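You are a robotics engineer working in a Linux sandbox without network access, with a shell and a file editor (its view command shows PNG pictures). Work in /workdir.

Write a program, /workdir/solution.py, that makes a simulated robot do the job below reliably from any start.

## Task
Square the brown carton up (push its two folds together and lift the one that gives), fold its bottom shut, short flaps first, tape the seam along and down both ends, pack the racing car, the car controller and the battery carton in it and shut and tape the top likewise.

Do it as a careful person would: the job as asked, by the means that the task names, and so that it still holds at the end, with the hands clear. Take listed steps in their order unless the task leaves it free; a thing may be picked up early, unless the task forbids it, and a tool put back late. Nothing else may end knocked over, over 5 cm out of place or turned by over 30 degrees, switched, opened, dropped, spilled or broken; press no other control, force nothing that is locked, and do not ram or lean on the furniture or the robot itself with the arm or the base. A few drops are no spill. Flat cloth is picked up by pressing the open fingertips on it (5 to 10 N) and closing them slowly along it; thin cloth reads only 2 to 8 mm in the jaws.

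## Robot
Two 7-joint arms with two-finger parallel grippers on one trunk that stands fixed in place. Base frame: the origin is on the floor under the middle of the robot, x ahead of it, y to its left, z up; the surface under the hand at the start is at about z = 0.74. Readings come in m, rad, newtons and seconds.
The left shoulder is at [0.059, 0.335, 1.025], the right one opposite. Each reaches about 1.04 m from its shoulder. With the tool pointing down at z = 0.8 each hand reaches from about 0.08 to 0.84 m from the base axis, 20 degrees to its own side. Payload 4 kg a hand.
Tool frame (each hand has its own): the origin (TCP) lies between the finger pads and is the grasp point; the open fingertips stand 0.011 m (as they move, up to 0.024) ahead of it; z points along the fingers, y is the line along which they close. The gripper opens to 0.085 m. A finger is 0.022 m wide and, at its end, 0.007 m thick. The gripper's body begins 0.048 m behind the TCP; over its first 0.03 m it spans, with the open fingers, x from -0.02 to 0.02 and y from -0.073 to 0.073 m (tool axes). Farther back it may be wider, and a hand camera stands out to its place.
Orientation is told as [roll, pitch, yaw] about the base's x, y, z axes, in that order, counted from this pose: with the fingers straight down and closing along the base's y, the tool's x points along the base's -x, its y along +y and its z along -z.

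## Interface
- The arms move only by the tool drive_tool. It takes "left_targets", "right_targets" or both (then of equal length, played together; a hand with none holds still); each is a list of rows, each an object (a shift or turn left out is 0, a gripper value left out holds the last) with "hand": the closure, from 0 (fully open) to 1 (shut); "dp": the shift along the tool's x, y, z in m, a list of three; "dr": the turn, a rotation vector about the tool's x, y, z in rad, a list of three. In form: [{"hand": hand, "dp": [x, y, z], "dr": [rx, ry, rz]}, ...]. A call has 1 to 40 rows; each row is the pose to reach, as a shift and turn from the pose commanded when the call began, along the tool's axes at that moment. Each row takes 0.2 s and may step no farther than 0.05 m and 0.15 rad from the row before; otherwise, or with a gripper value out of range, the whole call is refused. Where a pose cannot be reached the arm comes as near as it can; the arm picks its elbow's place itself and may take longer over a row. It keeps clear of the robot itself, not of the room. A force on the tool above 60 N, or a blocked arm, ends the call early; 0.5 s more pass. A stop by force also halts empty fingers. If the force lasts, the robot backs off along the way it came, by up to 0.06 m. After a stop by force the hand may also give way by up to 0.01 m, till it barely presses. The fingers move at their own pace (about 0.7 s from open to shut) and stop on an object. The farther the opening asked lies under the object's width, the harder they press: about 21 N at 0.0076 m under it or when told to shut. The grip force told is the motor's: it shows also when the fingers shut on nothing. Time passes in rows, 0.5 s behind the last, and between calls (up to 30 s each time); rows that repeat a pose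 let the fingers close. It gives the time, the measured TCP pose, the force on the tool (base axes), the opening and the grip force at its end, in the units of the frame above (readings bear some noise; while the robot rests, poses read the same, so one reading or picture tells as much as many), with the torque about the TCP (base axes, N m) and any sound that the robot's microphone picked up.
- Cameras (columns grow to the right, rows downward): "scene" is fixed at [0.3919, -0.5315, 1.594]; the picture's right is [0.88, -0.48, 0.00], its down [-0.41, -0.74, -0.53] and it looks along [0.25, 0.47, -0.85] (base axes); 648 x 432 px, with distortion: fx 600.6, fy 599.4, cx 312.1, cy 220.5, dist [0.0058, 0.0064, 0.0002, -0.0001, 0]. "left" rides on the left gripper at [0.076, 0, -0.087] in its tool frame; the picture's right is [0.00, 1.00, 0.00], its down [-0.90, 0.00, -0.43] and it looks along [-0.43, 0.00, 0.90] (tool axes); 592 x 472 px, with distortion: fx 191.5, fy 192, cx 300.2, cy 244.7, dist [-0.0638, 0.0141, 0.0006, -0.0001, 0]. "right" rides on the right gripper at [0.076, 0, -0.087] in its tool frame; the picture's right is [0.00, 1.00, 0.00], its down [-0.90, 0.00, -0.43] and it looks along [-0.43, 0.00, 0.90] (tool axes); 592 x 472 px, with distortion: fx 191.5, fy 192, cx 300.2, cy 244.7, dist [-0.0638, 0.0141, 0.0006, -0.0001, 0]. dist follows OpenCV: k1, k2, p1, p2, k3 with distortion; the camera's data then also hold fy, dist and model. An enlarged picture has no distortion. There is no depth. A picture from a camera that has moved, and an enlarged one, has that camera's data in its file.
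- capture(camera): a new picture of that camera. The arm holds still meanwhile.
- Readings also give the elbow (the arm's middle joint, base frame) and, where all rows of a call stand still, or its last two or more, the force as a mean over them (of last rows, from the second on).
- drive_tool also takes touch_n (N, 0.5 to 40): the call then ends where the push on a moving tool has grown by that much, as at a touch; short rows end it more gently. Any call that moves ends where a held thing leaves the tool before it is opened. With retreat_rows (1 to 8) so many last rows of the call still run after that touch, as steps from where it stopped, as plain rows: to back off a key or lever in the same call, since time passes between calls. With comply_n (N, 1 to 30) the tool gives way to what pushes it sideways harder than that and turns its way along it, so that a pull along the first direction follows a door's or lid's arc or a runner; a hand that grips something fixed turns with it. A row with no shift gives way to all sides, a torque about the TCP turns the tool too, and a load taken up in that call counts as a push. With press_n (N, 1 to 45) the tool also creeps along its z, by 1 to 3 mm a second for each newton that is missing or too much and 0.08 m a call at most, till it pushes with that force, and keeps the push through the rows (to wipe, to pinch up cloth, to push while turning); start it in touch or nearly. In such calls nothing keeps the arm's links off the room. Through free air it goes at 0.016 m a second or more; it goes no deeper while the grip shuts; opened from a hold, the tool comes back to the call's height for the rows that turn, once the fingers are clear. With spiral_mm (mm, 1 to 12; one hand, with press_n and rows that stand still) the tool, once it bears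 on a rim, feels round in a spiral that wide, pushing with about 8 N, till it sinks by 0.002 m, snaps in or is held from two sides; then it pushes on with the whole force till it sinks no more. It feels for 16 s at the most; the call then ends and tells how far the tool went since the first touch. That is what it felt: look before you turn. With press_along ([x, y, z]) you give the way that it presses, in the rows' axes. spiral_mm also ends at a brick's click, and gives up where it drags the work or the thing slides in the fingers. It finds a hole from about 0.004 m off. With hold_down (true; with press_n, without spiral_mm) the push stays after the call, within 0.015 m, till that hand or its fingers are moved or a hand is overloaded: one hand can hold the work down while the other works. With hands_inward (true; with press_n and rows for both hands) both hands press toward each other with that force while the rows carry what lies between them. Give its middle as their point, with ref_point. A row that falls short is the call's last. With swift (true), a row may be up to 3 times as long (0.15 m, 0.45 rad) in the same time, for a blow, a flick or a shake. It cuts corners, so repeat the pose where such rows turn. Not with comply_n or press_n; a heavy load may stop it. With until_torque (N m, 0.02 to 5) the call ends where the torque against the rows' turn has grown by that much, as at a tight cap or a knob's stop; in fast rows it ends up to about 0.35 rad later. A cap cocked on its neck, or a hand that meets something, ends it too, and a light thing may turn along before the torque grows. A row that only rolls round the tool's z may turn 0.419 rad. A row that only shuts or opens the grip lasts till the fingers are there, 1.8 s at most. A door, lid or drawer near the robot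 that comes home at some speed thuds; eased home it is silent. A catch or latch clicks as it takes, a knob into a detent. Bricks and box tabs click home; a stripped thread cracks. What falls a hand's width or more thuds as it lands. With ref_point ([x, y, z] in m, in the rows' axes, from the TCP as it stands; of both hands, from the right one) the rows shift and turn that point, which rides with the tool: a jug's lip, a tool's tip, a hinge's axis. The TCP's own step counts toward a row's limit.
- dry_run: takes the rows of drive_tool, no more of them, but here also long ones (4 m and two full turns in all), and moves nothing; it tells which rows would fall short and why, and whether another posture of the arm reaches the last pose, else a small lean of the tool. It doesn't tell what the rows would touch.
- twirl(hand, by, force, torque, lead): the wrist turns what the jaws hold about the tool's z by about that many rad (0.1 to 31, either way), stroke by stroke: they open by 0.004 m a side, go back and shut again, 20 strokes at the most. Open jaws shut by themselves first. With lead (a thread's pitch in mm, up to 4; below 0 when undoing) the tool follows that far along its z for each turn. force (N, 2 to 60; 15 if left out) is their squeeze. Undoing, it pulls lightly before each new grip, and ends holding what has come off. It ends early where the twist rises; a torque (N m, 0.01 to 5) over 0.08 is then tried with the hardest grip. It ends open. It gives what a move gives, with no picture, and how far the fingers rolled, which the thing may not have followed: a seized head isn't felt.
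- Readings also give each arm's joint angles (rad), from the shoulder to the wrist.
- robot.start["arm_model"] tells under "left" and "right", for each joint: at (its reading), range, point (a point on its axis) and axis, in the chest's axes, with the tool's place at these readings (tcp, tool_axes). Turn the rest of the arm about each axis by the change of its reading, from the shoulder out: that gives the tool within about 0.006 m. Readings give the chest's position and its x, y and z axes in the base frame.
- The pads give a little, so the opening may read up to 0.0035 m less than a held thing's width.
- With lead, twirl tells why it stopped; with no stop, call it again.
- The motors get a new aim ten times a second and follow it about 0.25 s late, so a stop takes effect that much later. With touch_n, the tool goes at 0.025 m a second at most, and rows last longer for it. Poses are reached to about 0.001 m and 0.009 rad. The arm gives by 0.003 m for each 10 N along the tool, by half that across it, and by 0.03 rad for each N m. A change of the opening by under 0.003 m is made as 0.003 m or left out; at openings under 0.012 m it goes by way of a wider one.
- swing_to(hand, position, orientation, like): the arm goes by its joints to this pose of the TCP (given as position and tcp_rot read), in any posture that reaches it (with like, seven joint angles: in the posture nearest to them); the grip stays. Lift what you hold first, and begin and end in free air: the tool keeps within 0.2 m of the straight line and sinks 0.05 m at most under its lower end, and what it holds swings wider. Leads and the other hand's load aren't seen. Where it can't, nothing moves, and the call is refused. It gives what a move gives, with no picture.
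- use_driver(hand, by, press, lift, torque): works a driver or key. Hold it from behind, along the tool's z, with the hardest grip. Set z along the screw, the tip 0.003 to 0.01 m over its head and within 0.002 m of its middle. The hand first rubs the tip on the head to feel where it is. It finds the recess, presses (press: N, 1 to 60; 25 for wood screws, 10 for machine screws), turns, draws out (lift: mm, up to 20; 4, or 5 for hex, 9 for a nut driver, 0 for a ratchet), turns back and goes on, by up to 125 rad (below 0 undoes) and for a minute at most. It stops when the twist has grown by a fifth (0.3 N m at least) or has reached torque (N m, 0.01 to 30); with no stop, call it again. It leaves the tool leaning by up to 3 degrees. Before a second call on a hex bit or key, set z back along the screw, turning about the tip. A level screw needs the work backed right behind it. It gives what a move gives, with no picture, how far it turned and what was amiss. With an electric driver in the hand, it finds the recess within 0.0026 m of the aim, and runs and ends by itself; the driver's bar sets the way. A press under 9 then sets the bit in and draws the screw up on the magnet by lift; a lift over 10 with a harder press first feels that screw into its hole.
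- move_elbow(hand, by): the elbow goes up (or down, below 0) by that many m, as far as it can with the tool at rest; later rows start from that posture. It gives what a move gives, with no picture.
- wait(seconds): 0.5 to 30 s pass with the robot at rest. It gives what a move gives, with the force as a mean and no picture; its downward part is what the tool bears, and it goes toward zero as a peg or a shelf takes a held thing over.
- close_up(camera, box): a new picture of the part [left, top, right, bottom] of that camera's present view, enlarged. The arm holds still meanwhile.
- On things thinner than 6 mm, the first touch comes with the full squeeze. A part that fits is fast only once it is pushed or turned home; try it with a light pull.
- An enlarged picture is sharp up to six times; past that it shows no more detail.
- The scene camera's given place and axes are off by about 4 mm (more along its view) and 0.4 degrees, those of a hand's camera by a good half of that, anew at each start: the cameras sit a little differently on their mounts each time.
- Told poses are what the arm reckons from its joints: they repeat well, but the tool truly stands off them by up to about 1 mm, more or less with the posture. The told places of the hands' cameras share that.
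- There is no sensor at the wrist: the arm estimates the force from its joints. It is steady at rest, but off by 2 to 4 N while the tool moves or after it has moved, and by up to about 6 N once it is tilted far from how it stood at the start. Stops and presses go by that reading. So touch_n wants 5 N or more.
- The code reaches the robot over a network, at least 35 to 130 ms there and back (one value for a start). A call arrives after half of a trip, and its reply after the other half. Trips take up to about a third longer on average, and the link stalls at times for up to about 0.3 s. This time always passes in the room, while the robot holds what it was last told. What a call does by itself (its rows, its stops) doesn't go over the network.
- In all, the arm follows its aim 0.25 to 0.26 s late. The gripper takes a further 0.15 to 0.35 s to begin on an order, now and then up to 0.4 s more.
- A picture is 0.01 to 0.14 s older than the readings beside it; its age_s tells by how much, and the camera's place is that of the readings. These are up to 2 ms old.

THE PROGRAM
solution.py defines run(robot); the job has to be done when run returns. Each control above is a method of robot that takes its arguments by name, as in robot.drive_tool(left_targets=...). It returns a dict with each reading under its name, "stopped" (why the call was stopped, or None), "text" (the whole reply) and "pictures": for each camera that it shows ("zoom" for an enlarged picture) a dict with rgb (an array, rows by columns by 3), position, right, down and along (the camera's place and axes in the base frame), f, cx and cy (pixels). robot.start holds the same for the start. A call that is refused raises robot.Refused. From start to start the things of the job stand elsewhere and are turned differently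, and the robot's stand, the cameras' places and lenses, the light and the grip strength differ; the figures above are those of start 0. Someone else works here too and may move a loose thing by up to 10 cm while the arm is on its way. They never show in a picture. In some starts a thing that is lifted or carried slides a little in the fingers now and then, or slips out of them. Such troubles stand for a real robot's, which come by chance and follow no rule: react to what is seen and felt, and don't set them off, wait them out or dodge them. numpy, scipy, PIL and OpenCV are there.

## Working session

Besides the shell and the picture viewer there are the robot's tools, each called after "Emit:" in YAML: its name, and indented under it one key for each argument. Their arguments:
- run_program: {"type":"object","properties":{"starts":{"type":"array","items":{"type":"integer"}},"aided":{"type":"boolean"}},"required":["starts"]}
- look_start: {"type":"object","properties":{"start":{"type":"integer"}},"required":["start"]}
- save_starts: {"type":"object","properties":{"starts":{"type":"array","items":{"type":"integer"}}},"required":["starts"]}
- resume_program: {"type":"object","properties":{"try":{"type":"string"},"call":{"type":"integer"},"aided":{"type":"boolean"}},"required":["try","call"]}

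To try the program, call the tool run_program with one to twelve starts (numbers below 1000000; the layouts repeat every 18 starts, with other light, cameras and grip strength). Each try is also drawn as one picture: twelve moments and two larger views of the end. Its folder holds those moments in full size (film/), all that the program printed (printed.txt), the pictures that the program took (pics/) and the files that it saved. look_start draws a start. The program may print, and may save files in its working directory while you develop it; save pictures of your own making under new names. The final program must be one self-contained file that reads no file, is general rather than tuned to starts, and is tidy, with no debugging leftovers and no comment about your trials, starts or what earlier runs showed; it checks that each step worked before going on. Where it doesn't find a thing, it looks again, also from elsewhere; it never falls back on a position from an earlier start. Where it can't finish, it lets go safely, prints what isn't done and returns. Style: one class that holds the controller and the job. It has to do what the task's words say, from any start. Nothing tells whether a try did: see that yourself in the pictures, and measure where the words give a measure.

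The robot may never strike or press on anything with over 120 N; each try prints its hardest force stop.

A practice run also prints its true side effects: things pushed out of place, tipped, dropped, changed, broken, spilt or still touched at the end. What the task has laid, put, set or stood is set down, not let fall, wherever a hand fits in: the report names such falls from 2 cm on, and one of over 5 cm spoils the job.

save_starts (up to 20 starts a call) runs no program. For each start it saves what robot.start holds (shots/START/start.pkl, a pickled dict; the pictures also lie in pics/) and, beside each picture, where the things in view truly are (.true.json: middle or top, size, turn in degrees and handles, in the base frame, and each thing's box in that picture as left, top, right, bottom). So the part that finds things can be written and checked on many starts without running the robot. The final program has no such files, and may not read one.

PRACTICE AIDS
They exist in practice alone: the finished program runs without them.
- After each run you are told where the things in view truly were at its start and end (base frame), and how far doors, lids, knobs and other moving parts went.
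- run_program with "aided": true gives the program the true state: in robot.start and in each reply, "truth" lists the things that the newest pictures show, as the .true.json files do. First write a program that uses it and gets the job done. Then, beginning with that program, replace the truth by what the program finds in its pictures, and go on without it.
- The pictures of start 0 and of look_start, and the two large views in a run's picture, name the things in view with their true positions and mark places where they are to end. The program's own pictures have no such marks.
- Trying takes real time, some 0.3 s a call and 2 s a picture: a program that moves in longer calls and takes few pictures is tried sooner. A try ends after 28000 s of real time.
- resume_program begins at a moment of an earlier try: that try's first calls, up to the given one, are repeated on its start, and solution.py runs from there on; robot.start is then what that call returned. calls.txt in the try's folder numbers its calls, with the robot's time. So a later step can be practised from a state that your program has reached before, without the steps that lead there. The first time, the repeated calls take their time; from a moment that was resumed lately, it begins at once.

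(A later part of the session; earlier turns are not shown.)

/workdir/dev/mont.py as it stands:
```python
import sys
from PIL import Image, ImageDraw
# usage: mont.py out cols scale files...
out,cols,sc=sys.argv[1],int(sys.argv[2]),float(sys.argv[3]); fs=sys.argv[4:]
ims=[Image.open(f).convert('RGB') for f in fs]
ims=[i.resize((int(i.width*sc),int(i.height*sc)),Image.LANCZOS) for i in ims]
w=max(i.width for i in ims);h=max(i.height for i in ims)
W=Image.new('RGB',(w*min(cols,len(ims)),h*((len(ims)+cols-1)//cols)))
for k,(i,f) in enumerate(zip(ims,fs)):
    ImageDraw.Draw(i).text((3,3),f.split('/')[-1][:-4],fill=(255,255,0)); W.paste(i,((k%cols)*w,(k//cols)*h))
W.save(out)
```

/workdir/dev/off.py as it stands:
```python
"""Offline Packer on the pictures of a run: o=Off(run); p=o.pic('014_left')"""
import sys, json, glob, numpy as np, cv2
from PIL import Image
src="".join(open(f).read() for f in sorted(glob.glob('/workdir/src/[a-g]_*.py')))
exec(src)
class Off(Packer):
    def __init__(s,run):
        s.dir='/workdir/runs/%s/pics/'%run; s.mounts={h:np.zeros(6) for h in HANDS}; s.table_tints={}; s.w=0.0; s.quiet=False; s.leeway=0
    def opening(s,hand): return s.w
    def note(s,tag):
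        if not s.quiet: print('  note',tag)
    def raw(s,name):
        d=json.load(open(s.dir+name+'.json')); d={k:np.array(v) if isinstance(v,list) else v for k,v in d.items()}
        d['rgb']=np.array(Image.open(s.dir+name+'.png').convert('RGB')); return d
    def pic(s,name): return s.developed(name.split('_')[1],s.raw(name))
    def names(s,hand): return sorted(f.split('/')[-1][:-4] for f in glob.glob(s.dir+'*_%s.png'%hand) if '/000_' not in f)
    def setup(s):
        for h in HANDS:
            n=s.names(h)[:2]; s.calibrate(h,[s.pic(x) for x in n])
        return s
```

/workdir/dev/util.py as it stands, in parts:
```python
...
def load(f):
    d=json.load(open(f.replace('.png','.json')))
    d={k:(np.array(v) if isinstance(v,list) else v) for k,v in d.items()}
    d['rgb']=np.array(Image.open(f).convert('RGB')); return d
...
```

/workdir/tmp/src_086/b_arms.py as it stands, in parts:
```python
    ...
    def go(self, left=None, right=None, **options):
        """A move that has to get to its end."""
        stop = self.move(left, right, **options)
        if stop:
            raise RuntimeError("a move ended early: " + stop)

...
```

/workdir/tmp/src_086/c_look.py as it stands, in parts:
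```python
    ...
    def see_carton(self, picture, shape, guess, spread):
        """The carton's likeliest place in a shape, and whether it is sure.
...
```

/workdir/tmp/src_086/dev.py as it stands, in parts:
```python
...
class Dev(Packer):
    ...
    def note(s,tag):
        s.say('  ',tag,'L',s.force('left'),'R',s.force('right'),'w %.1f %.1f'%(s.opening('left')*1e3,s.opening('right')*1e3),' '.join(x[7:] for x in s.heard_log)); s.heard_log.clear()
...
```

Emit:
resume_program:
  try: "087_start104"
  call: 153
  aided: true

```text
start 104: the program ran to its end; ended at 339 s after 21 calls; force stops 0; side effects: parcel back bottom is still touched; parcel front bottom is still touched; parcel gun is still touched; picture: runs/088_start104/film.png
truly, at the start (base frame, m): racing car middle [0.476, -0.004, 0.758], turned 29.0 degrees; brown carton inside top [0.485, -0.299, 0.828], turned -137.0 degrees; car controller middle [0.72, 0.024, 0.756], turned -158.0 degrees; battery carton middle [0.691, -0.064, 0.766], turned 147.0 degrees; spoiler middle [0.565, 0.155, 0.771], turned -90.0 degrees; brown carton front bottom flap middle [0.451, -0.263, 0.742], turned to 0.0 degrees (shut 90.0, open 0.0); brown carton back bottom flap middle [0.328, -0.38, 0.752], turned to 0.0 degrees (shut 90.0, open 0.0); brown carton left bottom flap middle [0.479, -0.242, 0.749], turned to 0.0 degrees (shut 90.0, open 0.0); brown carton back wall middle [0.392, -0.448, 0.752], turned to 178.0 degrees (shut 90.0, open 0.0); brown carton left wall middle [0.541, -0.307, 0.749], turned to 2.0 degrees (shut 90.0, open 0.0); lamp bar middle [0.52, 0.228, 0.76], turned -90.0 degrees; brown carton right bottom flap middle [0.305, -0.407, 0.745], turned to -0.0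 degrees (shut 90.0, open 0.0); brown carton right wall middle [0.367, -0.473, 0.745], turned to 2.0 degrees (shut 90.0, open 0.0); brown carton left top flap middle [0.603, -0.373, 0.749], turned to 0.0 degrees (shut 90.0, open 0.0); brown carton front top flap middle [0.58, -0.4, 0.742], turned to 0.0 degrees (shut 90.0, open 0.0); brown carton back top flap middle [0.457, -0.516, 0.752], turned to 0.0 degrees (shut 90.0, open 0.0)
truly, at the end (base frame, m): brown carton middle [0.468, -0.064, 0.876], turned -160.0 degrees; racing car middle [0.378, 0.489, 0.758], turned 0.0 degrees; brown carton inside top [0.497, -0.146, 0.921], turned -160.0 degrees; car controller middle [0.374, 0.309, 0.756], turned 180.0 degrees; battery carton middle [0.375, 0.4, 0.766], turned 180.0 degrees; brown carton right bottom flap middle [0.424, -0.171, 0.923], turned to 90.0 degrees (shut 90.0, open 0.0); brown carton front bottom flap middle [0.483, -0.105, 0.927], turned to 90.3 degrees (shut 90.0, open 0.0); red tape gun middle [0.659, -0.087, 1.067], turned 24.0 degrees; brown carton back bottom flap middle [0.514, -0.186, 0.927], turned to 90.3 degrees (shut 90.0, open 0.0); brown carton right wall middle [0.384, -0.186, 0.876], turned to 90.6 degrees (shut 90.0, open 0.0); brown carton back wall middle [0.529, -0.227, 0.876], turned to 89.4 degrees (shut 90.0, open 0.0); brown carton left bottom flap middle [0.573, -0.12, 0.923], turned to 90.0 degrees (shut 90.0, open 0.0); brown carton right top flap middle [0.384, -0.186, 0.786], turned to 0.1 degrees (shut 90.0, open 0.0); brown carton left wall middle [0.613, -0.105, 0.876], turned to 90.6 degrees (shut 90.0, open 0.0); brown carton front top flap middle [0.468, -0.064, 0.783], turned to -0.3 degrees (shut 90.0, open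 0.0); brown carton back top flap middle [0.528, -0.226, 0.783], turned to 1.9 degrees (shut 90.0, open 0.0)
truly, parts that move: brown carton front bottom flap turns from 90 (shut) to 0 (open) degrees: 0 at the start, -1.4 to 90.3 on the way, 90.3 at the end; brown carton back bottom flap turns from 90 (shut) to 0 (open) degrees: 0 at the start, -1.5 to 90.3 on the way, 90.3 at the end; brown carton left bottom flap turns from 90 (shut) to 0 (open) degrees: 0 at the start, 0 to 91 on the way, 90 at the end; brown carton back wall turns from 90 (shut) to 0 (open) degrees: 178 at the start, 46.2 to 178 on the way, 89.4 at the end; brown carton left wall turns from 90 (shut) to 0 (open) degrees: 2 at the start, 2 to 133.8 on the way, 90.6 at the end; brown carton right bottom flap turns from 90 (shut) to 0 (open) degrees: -0 at the start, -0 to 91 on the way, 90 at the end; brown carton right wall turns from 90 (shut) to 0 (open) degrees: 2 at the start, 2 to 133.8 on the way, 90.6 at the end; brown carton left top flap turns from 90 (shut) to 0 (open) degrees: 0 at the start, 0 to 0 on the way, 0 at the end
start F-1.1 M0.05 tilt0.0 w22.1 roller [ 22.7   2.  -49.2] gun err [-0.4  3.  -2.2] carton [-0.8 -0.2  0.1] 
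d4 z-48 a90 F2.2 M-0.45 tilt-1.0 w22.1 roller [ 11.5  -0.5 -47. ] gun err [ 0.   2.7 -2.6] carton [-0.8 -0.2  0.1] 
d8 z-48 a90 F2.5 M-0.62 tilt-1.4 w22.3 roller [  9.2  -1.  -47.8] gun err [ 1.   3.  -3.1] carton [-0.8 -0.2  0.1] 
d11 z-48 a90 F4.0 M-0.62 tilt-1.5 w22.3 roller [  6.7  -0.7 -47.2] gun err [ 1.9  3.4 -2.8] carton [-0.8 -0.2  0.1] rip
d14 z-48 a90 F4.0 M-0.71 tilt-1.7 w22.8 roller [  4.7  -0.9 -47.5] gun err [ 2.2  3.5 -2.6] carton [-0.8 -0.2  0.1] 
d17 z-48 a90 F4.8 M-0.82 tilt-1.7 w23.2 roller [  2.   -0.9 -47.9] gun err [ 2.7  3.4 -2.2] carton [-0.8 -0.2  0.1] 
d20 z-48 a90 F4.6 M-0.86 tilt-1.8 w23.6 roller [ -0.8  -0.5 -47. ] gun err [ 2.7  3.2 -2.3] carton [-0.8 -0.2  0.1] 
d20 z-36 a90 F2.6 M-0.94 tilt-1.7 w23.6 roller [ -1.6  -0.9 -36. ] gun err [ 3.2  3.3 -2.1] carton [-0.8 -0.2  0.1] 
d20 z-24 a90 F3.4 M-0.77 tilt-1.6 w23.6 roller [ -1.4  -1.  -24.2] gun err [ 2.7  3.1 -1.8] carton [-0.8 -0.2  0.1] rip
d20 z-12 a90 F4.2 M-0.74 tilt-1.5 w23.6 roller [ -1.7  -0.8 -12.5] gun err [ 2.9  3.2 -2.5] carton [-0.8 -0.2  0.1] rip
d20 z-2 a90 F2.6 M-0.73 tilt-1.5 w23.6 roller [-1.9 -0.6 -1.7] gun err [ 3.   2.9 -2.3] carton [-0.8 -0.2  0.1]
```

```bash
cd /workdir/dev; cat > tack2.py <<'EOF'
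import glob,sys,pickle,numpy as np,re
from scipy.spatial.transform import Rotation as R
rows=[]
val=lambda m,k: np.array(eval(re.search(k+r': (.*)',m['text'])[1]))
for d in sorted(sum((glob.glob('/workdir/runs/%s*'%a) for a in sys.argv[1:]),[])):
    try: M=pickle.load(open(d+'/moves.pkl','rb'))
    except Exception: continue
    idx=[i for i,m in enumerate(M) if m['where'] and m['where'][0][0]=='tape_far_wall']
    groups=[]
    for i in idx:
        if groups and i-groups[-1][-1]==1: groups[-1].append(i)
        else: groups.append([i])
    for g in groups:
        if len(g)<5: continue
        a,b,c,e=[M[i] for i in g[-4:]]
        u=a['rows'][-1]['right'][0]-b['rows'][-1]['right'][0]; u/=np.linalg.norm(u); l=np.cross([0,0,1],u)
        f=[-(val(m,'right_moment')-val(a,'right_moment'))@l for m in (b,c)]
        rip=''.join(str(sum(x.count('rip') for x in m['text'].split('\n') if x.startswith('heard'))) for m in (b,c,e))
        rows.append((float(val(a,'right_grip_force')),f[0],f[1],rip,d[-11:]))
rows.sort()
for r in rows: print('%.0f:%.2f/%.2f:%s'%r[:4],end='  ')
EOF
python3 tack2.py 075 076 077 078 080 081 082 087
```

```text
19:0.53/0.59:111  19:0.81/0.78:111  20:0.81/0.82:111  20:0.63/0.64:111  20:0.58/0.65:221  20:0.68/0.69:001  21:0.70/0.73:110  21:0.58/0.68:001  21:0.75/0.67:011  21:0.78/0.77:111  22:0.78/0.84:111  23:1.16/0.93:110  23:0.94/0.90:111  23:0.67/0.64:020  23:0.75/0.82:221  23:0.52/0.50:110  24:0.72/0.99:110  24:0.89/0.83:121  25:0.86/0.90:111  25:0.74/0.83:221  26:0.69/0.80:021  26:1.05/0.95:111  26:0.82/1.08:111  26:0.82/0.74:110  27:0.84/0.79:111  27:0.82/0.66:111  28:0.86/0.80:110  28:0.53/0.67:110  28:1.05/0.93:111  28:0.73/0.69:111  28:0.79/0.84:110  28:1.01/0.95:111  29:0.93/0.94:111  29:0.84/1.01:111  30:0.95/0.91:111  30:1.05/1.00:110  30:1.14/1.17:110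  31:0.82/0.81:111  31:1.12/1.06:111  31:1.05/1.20:111  31:0.80/0.82:111  31:0.85/0.83:110  31:0.84/0.88:111  31:0.90/0.94:110  31:0.73/0.89:021  31:0.90/1.04:110  31:0.90/0.92:111  31:1.05/0.99:111  32:0.87/0.82:021  32:0.93/1.11:110  32:0.98/0.98:111  32:0.92/0.91:111  32:1.09/1.02:111  33:0.90/0.95:121  33:0.95/1.01:111  33:1.02/1.01:111  33:0.94/0.87:110  33:0.98/0.99:111  33:1.03/0.95:111  33:0.98/0.83:111  35:1.22/1.16:110  35:1.08/1.05:111  36:0.91/1.03:111  36:0.77/0.77:110  36:1.02/0.86:111  36:1.04/1.14:110  36:1.06/1.06:111  36:0.87/0.92:110  37:0.85/1.13:110  37:1.18/1.14:111  37:1.03/1.07:111  38:1.17/1.34:321  38:1.15/1.27:111  38:1.20/1.44:111  38:1.00/0.96:110  38:0.98/1.00:021  38:1.53/1.33:111  38:1.15/1.45:110  39:1.21/1.19:111  40:1.12/1.10:110  40:0.86/1.35:111  40:1.07/1.46:111  42:1.03/1.12:110  42:0.97/0.99:110  
```

```bash
cd /workdir; python3 - <<'EOF'
import sys; sys.path.insert(0,'dev'); from sub import sub
sub('b_arms',('''    def opening(self, hand):
''','''    def moment(self, hand):
        return np.array(self.state[hand + "_moment"])

    def opening(self, hand):
'''))
sub('e_tape',('''        """Tack the tape low on the far wall and roll it up and over the edge."""
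''','''        """Tack the tape low on the far wall and roll it up and over the edge.

        It takes only under a firm push, so the hand goes on by as much as the pads yield.
        """
'''),('''        self.go(right=gun(wall - 0.011, -0.048, 90), step=0.006)
        self.note("pressed")
        self.go(right=gun(wall - 0.013, -0.002, 90), step=0.005)
''','''        idle = self.moment("right")
        for depth in (0.011, 0.014, 0.017, 0.020):
            self.go(right=gun(wall - depth, -0.048, 90), step=0.006)
            if (idle - self.moment("right")) @ seam[2] > 0.85:
                break
        self.note("pressed %.0f %.2f %.0f" % (depth * 1e3, (idle - self.moment("right")) @ seam[2], self.state["right_grip_force"]))
        self.go(right=gun(wall - depth - 0.002, -0.002, 90), step=0.005)
'''))
EOF
ls runs/086_start97/pics/*.png | xargs -n1 basename | tr '\n' ' '; echo; ls runs/086_start101/pics/*.png | xargs -n1 basename | tr '\n' ' '; head -5 runs/086_start97/calls.txt; grep -v -E "drive_tool|capture" runs/086_start97/calls.txt; ls runs/086_start97/film
```

```text
000_left.png 000_right.png 000_scene.png 005_left.png 006_right.png 009_left.png 010_right.png 013_left.png 016_left.png 018_left.png 022_left.png 035_left.png 039_left.png 053_left.png 056_left.png 071_right.png 073_right.png 082_right.png 101_right.png 103_right.png 118_right.png 120_right.png 130_right.png 149_right.png 151_right.png 154_right.png 157_right.png 160_right.png 165_right.png 167_right.png 178_right.png 197_right.png 199_right.png 201_right.png 204_right.png 215_right.png 217_right.png 220_right.png 223_right.png 228_right.png 235_right.png 237_left.png 239_right.png 241_right.png 257_right.png 259_right.png 261_left.png 263_right.png 281_right.png 283_right.png 285_right.png 287_right.png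 290_left.png 293_left.png 307_right.png 309_right.png 311_right.png 315_left.png 318_left.png 332_right.png 334_right.png 336_right.png 339_left.png 342_left.png 356_right.png 358_right.png 360_right.png 362_right.png 379_right.png 381_right.png 384_right.png 387_right.png 390_right.png 394_right.png 396_right.png 407_right.png 424_right.png 426_right.png 428_right.png 432_right.png 442_right.png 444_right.png 447_right.png 450_right.png 454_right.png 461_right.png 463_left.png 465_right.png 
000_left.png 000_right.png 000_scene.png 005_left.png 006_right.png 009_left.png 010_right.png 013_left.png 017_left.png 026_left.png 028_left.png 032_left.png 045_left.png 049_left.png 062_left.png 066_left.png 080_right.png 083_right.png 092_right.png 110_right.png 112_right.png 128_right.png 130_right.png 140_right.png 159_right.png 161_right.png 164_right.png 167_right.png 170_right.png 175_right.png 177_right.png 188_right.png 199_right.png 208_right.png 210_left.png 212_right.png 214_right.png 231_right.png 233_right.png 236_right.png 238_right.png 241_left.png 244_left.png 258_right.png 260_right.png 262_right.png 265_left.png 269_left.png 283_right.png 285_right.png 287_right.png 290_left.png 293_left.png 307_right.png 309_right.png 311_right.png 313_right.png 331_right.png 333_right.png 335_right.png 338_right.png 341_right.png 346_right.png 348_right.png 358_right.png 369_right.png 377_right.png 379_left.png 381_right.png 1 5.6 s drive_tool
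2 11.3 s drive_tool
3 11.4 s capture
4 11.6 s capture
5 17.4 s drive_tool
73 160.7 s wait
203 434.3 s move_elbow
223 483.9 s move_elbow
235 521.2 s move_elbow
236 522.5 s move_elbow
00_0s.png
01_34s.png
02_59s.png
03_99s.png
04_147s.png
05_194s.png
06_285s.png
07_356s.png
08_489s.png
09_677s.png
10_755s.png
11_867s.png
```

View /workdir/runs/086_start97/film.png

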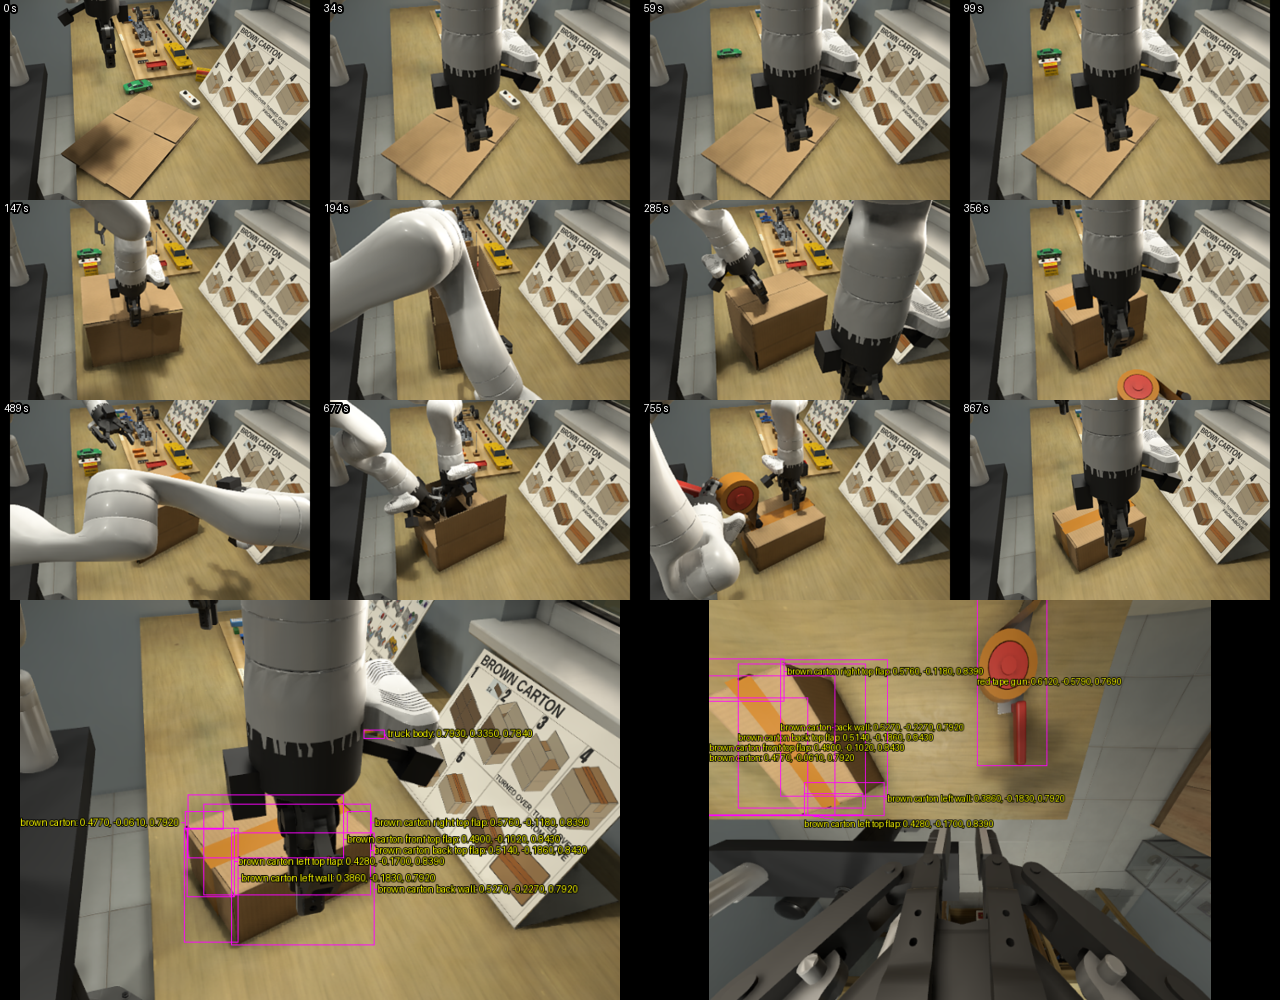

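```bash
cd /workdir; sed -n '200,236p' runs/086_start97/calls.txt | tr '\n' ';'; cd dev; python3 - <<'EOF'
from off import *
o=Off('086_start97'); o.quiet=True; o.setup()
for n in ['151_right','235_right','241_right','257_right','259_right']:
    p=o.pic(n); pl,su=o.see_carton(p,'bottom up',(0.46,-0.12,25),40); print(n,np.round(pl,4),su, np.round(p['position'],3))
EOF
cd ..; python3 dev/mont.py tmp/m.png 3 0.8 runs/086_start97/pics/{241_right,257_right,259_right}.png runs/086_start101/pics/{013_left,017_left,026_left}.png
```

```text
200 426.2 s capture;201 432.6 s drive_tool;202 432.7 s capture;203 434.3 s move_elbow;204 440.9 s drive_tool;205 446.7 s drive_tool;206 449.3 s drive_tool;207 452.2 s drive_tool;208 452.9 s drive_tool;209 453.7 s drive_tool;210 460.5 s drive_tool;211 462.1 s drive_tool;212 463.6 s drive_tool;213 464.9 s drive_tool;214 468.9 s drive_tool;215 473.3 s drive_tool;216 473.4 s capture;217 474.6 s drive_tool;218 474.7 s capture;219 479.3 s drive_tool;220 479.4 s capture;221 482.9 s drive_tool;222 483.0 s capture;223 483.9 s move_elbow;224 489.5 s drive_tool;225 495.4 s drive_tool;226 497.8 s drive_tool;227 499.8 s drive_tool;228 506.6 s drive_tool;229 508.4 s drive_tool;230 509.8 s drive_tool;231 511.3 s drive_tool;232 512.7 s drive_tool;233 514.5 s drive_tool;234 518.5 s drive_tool;235 521.2 s move_elbow;236 522.5 s move_elbow;151_right [ 0.4954 -0.1432 18.0455] True [ 0.543 -0.126  1.239]
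235_right [ 0.4948 -0.1413 18.3686] True [ 0.496 -0.143  1.239]
241_right [ 0.4958 -0.1415 18.43  ] True [ 0.496 -0.142  1.238]
257_right [ 0.5545 -0.1298 20.2222] True [ 0.496 -0.142  1.24 ]
259_right [ 0.5546 -0.1298 20.2496] True [ 0.554 -0.131  1.24 ]
```

View /workdir/tmp/m.png

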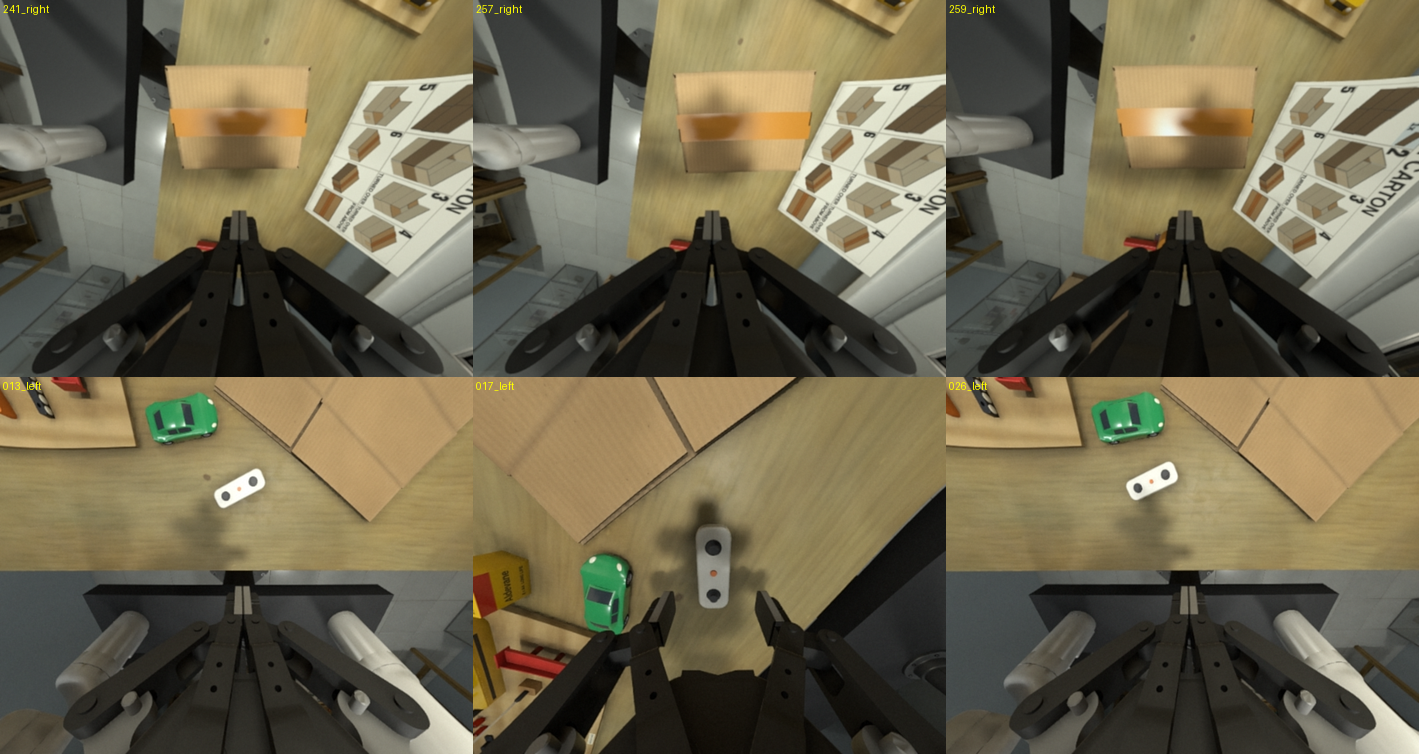

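```bash
cd /workdir; cat > solution.py <<'EOF'
import numpy as np
def run(robot):
    s=robot.start
    print(s['text'])
    for cam in ('scene','left','right'):
        r=robot.capture(camera=cam); t=r.get('truth') or []
        for x in (t['things'] if isinstance(t,dict) else t):
            if x['name'] in ('brown carton','brown carton back wall'): print(cam,x['name'],np.round(x['centre'],3),x.get('yaw'),x.get('now'))
EOF
```

```text
(no output)
```

Emit:
resume_program:
  try: "086_start97"
  call: 206
  aided: true

```text
start 97: the program ran to its end; ended at 450 s after 3 calls; force stops 0; side effects: parcel is still touched; parcel back is still touched; picture: runs/089_start97/film.png
truly, at the start (base frame, m): racing car middle [0.557, 0.139, 0.758], turned 8.0 degrees; brown carton inside top [0.525, -0.042, 0.828], turned -139.0 degrees; car controller middle [0.733, 0.003, 0.756], turned 105.0 degrees; battery carton middle [0.844, 0.135, 0.766], turned 151.0 degrees; brown carton back wall middle [0.426, -0.187, 0.752], turned to 178.0 degrees (shut 90.0, open 0.0); brown carton right wall middle [0.399, -0.21, 0.745], turned to 2.0 degrees (shut 90.0, open 0.0); brown carton back bottom flap middle [0.364, -0.116, 0.752], turned to 0.0 degrees (shut 90.0, open 0.0); brown carton back top flap middle [0.487, -0.258, 0.752], turned to 0.0 degrees (shut 90.0, open 0.0); brown carton right bottom flap middle [0.34, -0.142, 0.745], turned to -0.0 degrees (shut 90.0, open 0.0); brown carton right top flap middle [0.458, -0.278, 0.745], turned to -0.0 degrees (shut 90.0, open 0.0); brown carton front bottom flap middle [0.493, -0.005, 0.742], turned to 0.0 degrees (shut 90.0, open 0.0); brown carton left wall middle [0.581, -0.052,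 0.749], turned to 2.0 degrees (shut 90.0, open 0.0); brown carton left bottom flap middle [0.522, 0.015, 0.749], turned to 0.0 degrees (shut 90.0, open 0.0); brown carton front top flap middle [0.616, -0.146, 0.742], turned to 0.0 degrees (shut 90.0, open 0.0); brown carton left top flap middle [0.64, -0.12, 0.749], turned to 0.0 degrees (shut 90.0, open 0.0); spoiler middle [0.665, 0.255, 0.771], turned -90.0 degrees
truly, at the end (base frame, m): brown carton middle [0.468, -0.062, 0.876], turned -162.0 degrees; brown carton inside top [0.495, -0.145, 0.921], turned -162.0 degrees; brown carton back wall middle [0.527, -0.226, 0.876], turned to 88.5 degrees (shut 90.0, open 0.0); brown carton front bottom flap middle [0.482, -0.103, 0.927], turned to 90.2 degrees (shut 90.0, open 0.0); brown carton back bottom flap middle [0.513, -0.185, 0.927], turned to 90.2 degrees (shut 90.0, open 0.0); brown carton back top flap middle [0.527, -0.225, 0.783], turned to 0.8 degrees (shut 90.0, open 0.0); brown carton front top flap middle [0.468, -0.062, 0.783], turned to -0.9 degrees (shut 90.0, open 0.0); brown carton right bottom flap middle [0.423, -0.168, 0.923], turned to 90.0 degrees (shut 90.0, open 0.0); brown carton right wall middle [0.382, -0.183, 0.876], turned to 91.5 degrees (shut 90.0, open 0.0); brown carton right top flap middle [0.382, -0.182, 0.787], turned to 0.0 degrees (shut 90.0, open 0.0); brown carton left top flap middle [0.613, -0.106, 0.787], turned to 0.0 degrees (shut 90.0, open 0.0); spoiler middle [0.665, 0.255, 0.771], turned -90.0 degrees; carton leaflet middle [0.906, -0.13, 0.873], turned -87.0 degrees
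truly, parts that move: brown carton back wall turns from 90 (shut) to 0 (open) degrees: 178 at the start, 46.3 to 178 on the way, 88.5 at the end; brown carton right wall turns from 90 (shut) to 0 (open) degrees: 2 at the start, 2 to 133.7 on the way, 91.5 at the end; brown carton back bottom flap turns from 90 (shut) to 0 (open) degrees: 0 at the start, -1.4 to 90.3 on the way, 90.2 at the end; brown carton back top flap turns from 90 (shut) to 0 (open) degrees: 0 at the start, -1.2 to 2 on the way, 0.8 at the end; brown carton right bottom flap turns from 90 (shut) to 0 (open) degrees: -0 at the start, -0 to 90.7 on the way, 90 at the end; brown carton right top flap turns from 90 (shut) to 0 (open) degrees: -0 at the start, -0 to -0 on the way, 0 at the end; brown carton front bottom flap turns from 90 (shut) to 0 (open) degrees: 0 at the start, -1.5 to 90.3 on the way, 90.2 at the end; brown carton left wall turns from 90 (shut) to 0 (open) degrees: 2 at the start, 2 to 133.7 on the way, 91.5 at the end
t: 449.3
left_position: [0.4619, -0.0404, 0.884]
left_tcp_rot: [-0.002, -1.148, -1.246]
left_wrist_force: [-9.5, 19.8, 1.8]
left_moment: [-0.28, 0.28, 0.02]
left_grip_width: 0.0612
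left_grip_force: 8.5
left_joint angles: [-0.11, 0.899, -0.595, 2.241, -2.316, 0.733, 0.26]
left_elbow: [0.3841, 0.3729, 1.2897]
right_position: [0.5316, -0.248, 0.8831]
right_tcp_rot: [-0.002, -1.138, 1.883]
right_wrist_force: [8.0, -20.1, -2.2]
right_moment: [0.22, 0.25, 0.33]
right_grip_width: 0.0612
right_grip_force: 9.4
right_joint angles: [-0.405, 1.059, -0.162, 1.3, -0.724, 1.587, -0.679]
right_elbow: [0.3941, -0.4799, 1.232]
left joints allow a turn about the tool's z of: [3.84, -4.189]
right joints allow a turn about the tool's z of: [2.618, -5.061]
chest position: [-0.0001, 0.0, 1.0248]
chest axes: [[1.0, 0.0, 0.0001], [0.0, 1.0, 0.0], [-0.0001, 0.0, 1.0]]
scene brown carton back wall [ 0.527 -0.226  0.876] None 88.5
left brown carton [ 0.468 -0.062  0.876] -162.0 None
left brown carton back wall [ 0.527 -0.226  0.876] None 88.5
right brown carton [ 0.468 -0.062  0.876] -162.0 None
right brown carton back wall [ 0.527 -0.226  0.876] None 88.5
```

Emit:
resume_program:
  try: "086_start97"
  call: 208
  aided: true

```text
start 97: the program ran to its end; ended at 453 s after 3 calls; force stops 0; side effects: none; picture: runs/090_start97/film.png
truly, at the start (base frame, m): racing car middle [0.557, 0.139, 0.758], turned 8.0 degrees; brown carton inside top [0.525, -0.042, 0.828], turned -139.0 degrees; car controller middle [0.733, 0.003, 0.756], turned 105.0 degrees; battery carton middle [0.844, 0.135, 0.766], turned 151.0 degrees; brown carton back wall middle [0.426, -0.187, 0.752], turned to 178.0 degrees (shut 90.0, open 0.0); brown carton right wall middle [0.399, -0.21, 0.745], turned to 2.0 degrees (shut 90.0, open 0.0); brown carton back bottom flap middle [0.364, -0.116, 0.752], turned to 0.0 degrees (shut 90.0, open 0.0); brown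 carton back top flap middle [0.487, -0.258, 0.752], turned to 0.0 degrees (shut 90.0, open 0.0); brown carton right bottom flap middle [0.34, -0.142, 0.745], turned to -0.0 degrees (shut 90.0, open 0.0); brown carton right top flap middle [0.458, -0.278, 0.745], turned to -0.0 degrees (shut 90.0, open 0.0); brown carton front bottom flap middle [0.493, -0.005, 0.742], turned to 0.0 degrees (shut 90.0, open 0.0); brown carton left wall middle [0.581, -0.052, 0.749], turned to 2.0 degrees (shut 90.0, open 0.0); brown carton left bottom flap middle [0.522, 0.015, 0.749], turned to 0.0 degrees (shut 90.0, open 0.0); brown carton front top flap middle [0.616, -0.146, 0.742], turned to 0.0 degrees (shut 90.0, open 0.0); brown carton left top flap middle [0.64, -0.12, 0.749], turned to 0.0 degrees (shut 90.0, open 0.0); spoiler middle [0.665, 0.255, 0.771], turned -90.0 degrees
truly, at the end (base frame, m): brown carton middle [0.462, -0.074, 0.876], turned -159.0 degrees; brown carton inside top [0.493, -0.155, 0.921], turned -159.0 degrees; battery carton middle [0.375, 0.309, 0.766], turned 0.0 degrees; brown carton back bottom flap middle [0.513, -0.194, 0.927], turned to 90.2 degrees (shut 90.0, open 0.0); brown carton back wall middle [0.528, -0.235, 0.876], turned to 88.5 degrees (shut 90.0, open 0.0); brown carton front bottom flap middle [0.477, -0.114, 0.927], turned to 90.2 degrees (shut 90.0, open 0.0); brown carton right bottom flap middle [0.421, -0.181, 0.923], turned to 90.0 degrees (shut 90.0, open 0.0); brown carton back top flap middle [0.528, -0.234, 0.783], turned to 1.0 degrees (shut 90.0, open 0.0); brown carton front top flap middle [0.462, -0.075, 0.783], turned to 1.2 degrees (shut 90.0, open 0.0); brown carton left wall middle [0.609, -0.111, 0.876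], turned to 91.5 degrees (shut 90.0, open 0.0); brown carton right wall middle [0.381, -0.198, 0.876], turned to 91.5 degrees (shut 90.0, open 0.0); brown carton left top flap middle [0.609, -0.111, 0.787], turned to 0.0 degrees (shut 90.0, open 0.0); brown carton right top flap middle [0.381, -0.198, 0.787], turned to 0.0 degrees (shut 90.0, open 0.0); carton leaflet middle [0.906, -0.13, 0.873], turned -87.0 degrees
truly, parts that move: brown carton back wall turns from 90 (shut) to 0 (open) degrees: 178 at the start, 88.5 to 178 on the way, 88.5 at the end; brown carton right wall turns from 90 (shut) to 0 (open) degrees: 2 at the start, 2 to 91.5 on the way, 91.5 at the end; brown carton back bottom flap turns from 90 (shut) to 0 (open) degrees: 0 at the start, 0 to 90.2 on the way, 90.2 at the end; brown carton back top flap turns from 90 (shut) to 0 (open) degrees: 0 at the start, 0 to 1 on the way, 1 at the end; brown carton right bottom flap turns from 90 (shut) to 0 (open) degrees: -0 at the start, -0 to 90 on the way, 90 at the end; brown carton right top flap turns from 90 (shut) to 0 (open) degrees: -0 at the start, -0 to -0 on the way, 0 at the end; brown carton front bottom flap turns from 90 (shut) to 0 (open) degrees: 0 at the start, 0 to 90.2 on the way, 90.2 at the end; brown carton left wall turns from 90 (shut) to 0 (open) degrees: 2 at the start, 2 to 91.5 on the way, 91.5 at the end
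t: 452.9
left_position: [0.4624, -0.0424, 0.9496]
left_tcp_rot: [-0.016, -1.138, -1.237]
left_wrist_force: [-0.4, -0.9, -1.4]
left_moment: [-0.1, 0.18, 0.21]
left_grip_width: 0.0597
left_grip_force: 0.0
left_joint angles: [-0.208, 0.731, -0.745, 2.213, -2.225, 0.564, 0.033]
left_elbow: [0.3301, 0.3939, 1.3407]
right_position: [0.5312, -0.244, 0.9527]
right_tcp_rot: [0.003, -1.141, 1.875]
right_wrist_force: [-0.4, 0.4, -4.1]
right_moment: [0.55, 0.28, -0.03]
right_grip_width: 0.0592
right_grip_force: 0.1
right_joint angles: [-0.408, 0.944, -0.175, 1.299, -0.749, 1.663, -0.773]
right_elbow: [0.3701, -0.4699, 1.272]
left joints allow a turn about the tool's z of: [3.491, -4.014]
right joints allow a turn about the tool's z of: [2.443, -5.236]
chest position: [-0.0, 0.0001, 1.0248]
chest axes: [[1.0, 0.0, 0.0], [0.0, 1.0, -0.0001], [0.0, 0.0001, 1.0]]
stopped in row 1 (right hand): the held thing left the tool; the commanded pose is now the measured one
scene brown carton [ 0.462 -0.074  0.876] -159.0 None
scene brown carton back wall [ 0.528 -0.235  0.876] None 88.5
left brown carton [ 0.462 -0.074  0.876] -159.0 None
left brown carton back wall [ 0.528 -0.235  0.876] None 88.5
right brown carton [ 0.462 -0.074  0.876] -159.0 None
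right brown carton back wall [ 0.528 -0.235  0.876] None 88.5
```

```bash
cd /workdir; grep -h -E "STOP \[\('(turn_over|stand_up)" runs/07*/dev.txt runs/08*/dev.txt | sed -E 's/^t[0-9]+ +//; s/row [0-9]+ //' | cut -c1-110 | sort | uniq -c; ls runs/0[78]*/dev.txt | wc -l; grep -n -E "def (stand_up|turn_over)" -A32 src/d_carton.py | grep -n "self.go" | cut -c1-150; python3 dev/mv.py 087_start97 400 470 F | grep turn_over; grep -n "def turn(" -A12 src/g_job.py
```

```text
      7 STOP [('stand_up', 928)] stopped in (left hand): the held thing 
      4 STOP [('stand_up', 928)] stopped in (right hand): the held thing
     20 STOP [('stand_up', 958)] stopped in (left hand): the held thing 
      4 STOP [('stand_up', 958)] stopped in (right hand): the held thing
      3 STOP [('stand_up', 974)] stopped in (left hand): the held thing 
      1 STOP [('stand_up', 974)] stopped in (right hand): the held thing
     21 STOP [('turn_over', 1004)] stopped in (left hand): the held thing 
      3 STOP [('turn_over', 1004)] stopped in (right hand): the held thing
      4 STOP [('turn_over', 1020)] stopped in (left hand): the held thing 
      7 STOP [('turn_over', 972)] stopped in (left hand): the held thing 
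      2 STOP [('turn_over', 972)] stopped in (right hand): the held thing
      2 STOP [('turn_over', 998)] stopped in (left hand): the held thing 
49
16:87-        self.go(*hands(-0.012, 0 * Z), step=0.007)
18:89-        self.go(*hands(-0.012, 0.09 * Z), step=0.02)
20:91-        self.go(*map(list, zip(*ways)))
21:92-        self.go(*hands(-0.012, there + 0.001 * Z, 90), step=0.008)
22:93-        self.go(*hands(0.03, there, 90), step=0.007)
23:94-        self.go(*hands(0.09, there + 0.17 * Z, 90))
53:131-        self.go(*hands(-0.012, ON_FLAPS, 0, place), step=0.007)
55:133-        self.go(*hands(-0.012, high, 0, place), step=0.02)
57:135-        self.go(*map(list, zip(*ways)))
59:137-        self.go(*hands(-0.012, ON_BOTTOM + 0.02, 180, WORK_PLACE), step=0.025)
60:138-        self.go(*hands(-0.012, ON_BOTTOM - 0.001, 180, WORK_PLACE), step=0.006)
61:139-        self.go(*hands(0.03, ON_BOTTOM, 180, WORK_PLACE), step=0.007)
62:140-        self.go(*hands(0.10, ON_BOTTOM + 0.2, 180, WORK_PLACE))
437.4 turn_over:1010 L[-0.4  0.   0.2] w60 R[-1.6  1.2 -1.5] w60  
443.3 turn_over:1011 L[-1.8 -0.9  0.8] w60 R[-0.5  0.7 -3. ] w60  
445.9 turn_over:1012 L[-11.2  21.9   3.6] w62 R[  7.3 -20.1  -2.3] w62  
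447.4 turn_over:1014 L[-7.7 22.7 -2.3] w62 R[  8.3 -19.5  -4. ] w62  
454.2 turn_over:1016 L[-6.8 20.  -1.5] w62 R[  6.5 -20.8  -3.1] w62  
456.1 turn_over:1018 L[-6.2 19.2 -0.1] w62 R[  5.  -20.5  -1.6] w62  
457.5 turn_over:1019 L[-6.3 21.9  6. ] w62 R[  5.2 -21.8   4.1] w62  
458.8 turn_over:1020 L[ 0.5 -2.9 -1.7] w59 R[-0.8  1.4 -2.1] w50 stopped in row 4 (left hand): the held thing left  
460.2 turn_over:1020 L[ 0.7 -3.   1.5] w59 R[ 0.3  1.  -3. ] w60  
462.2 turn_over:1021 L[-0.5 -1.3 -1.4] w59 R[-0.4  1.8 -3.2] w60  
80:    def turn(self):
81-        """Bottom up and open, the carton has the same outline: only the tape tells which it is."""
82-        place = self.find_carton("bottom up")
83-        if not self.turn_begun or self.is_taped(self.frame(place, SHAPES["bottom up"][0])):
84-            self.turn_begun = True
85-            self.turn_over(place)
86-            self.places["carton"] = WORK_PLACE
87-        self.retire(*HANDS)
88-        self.find_carton("open")
89-
90-    def fill(self):
91-        """Pack the goods one by one till all of them show in the carton."""
92-        for _ in range(len(GOODS) + 2):
```

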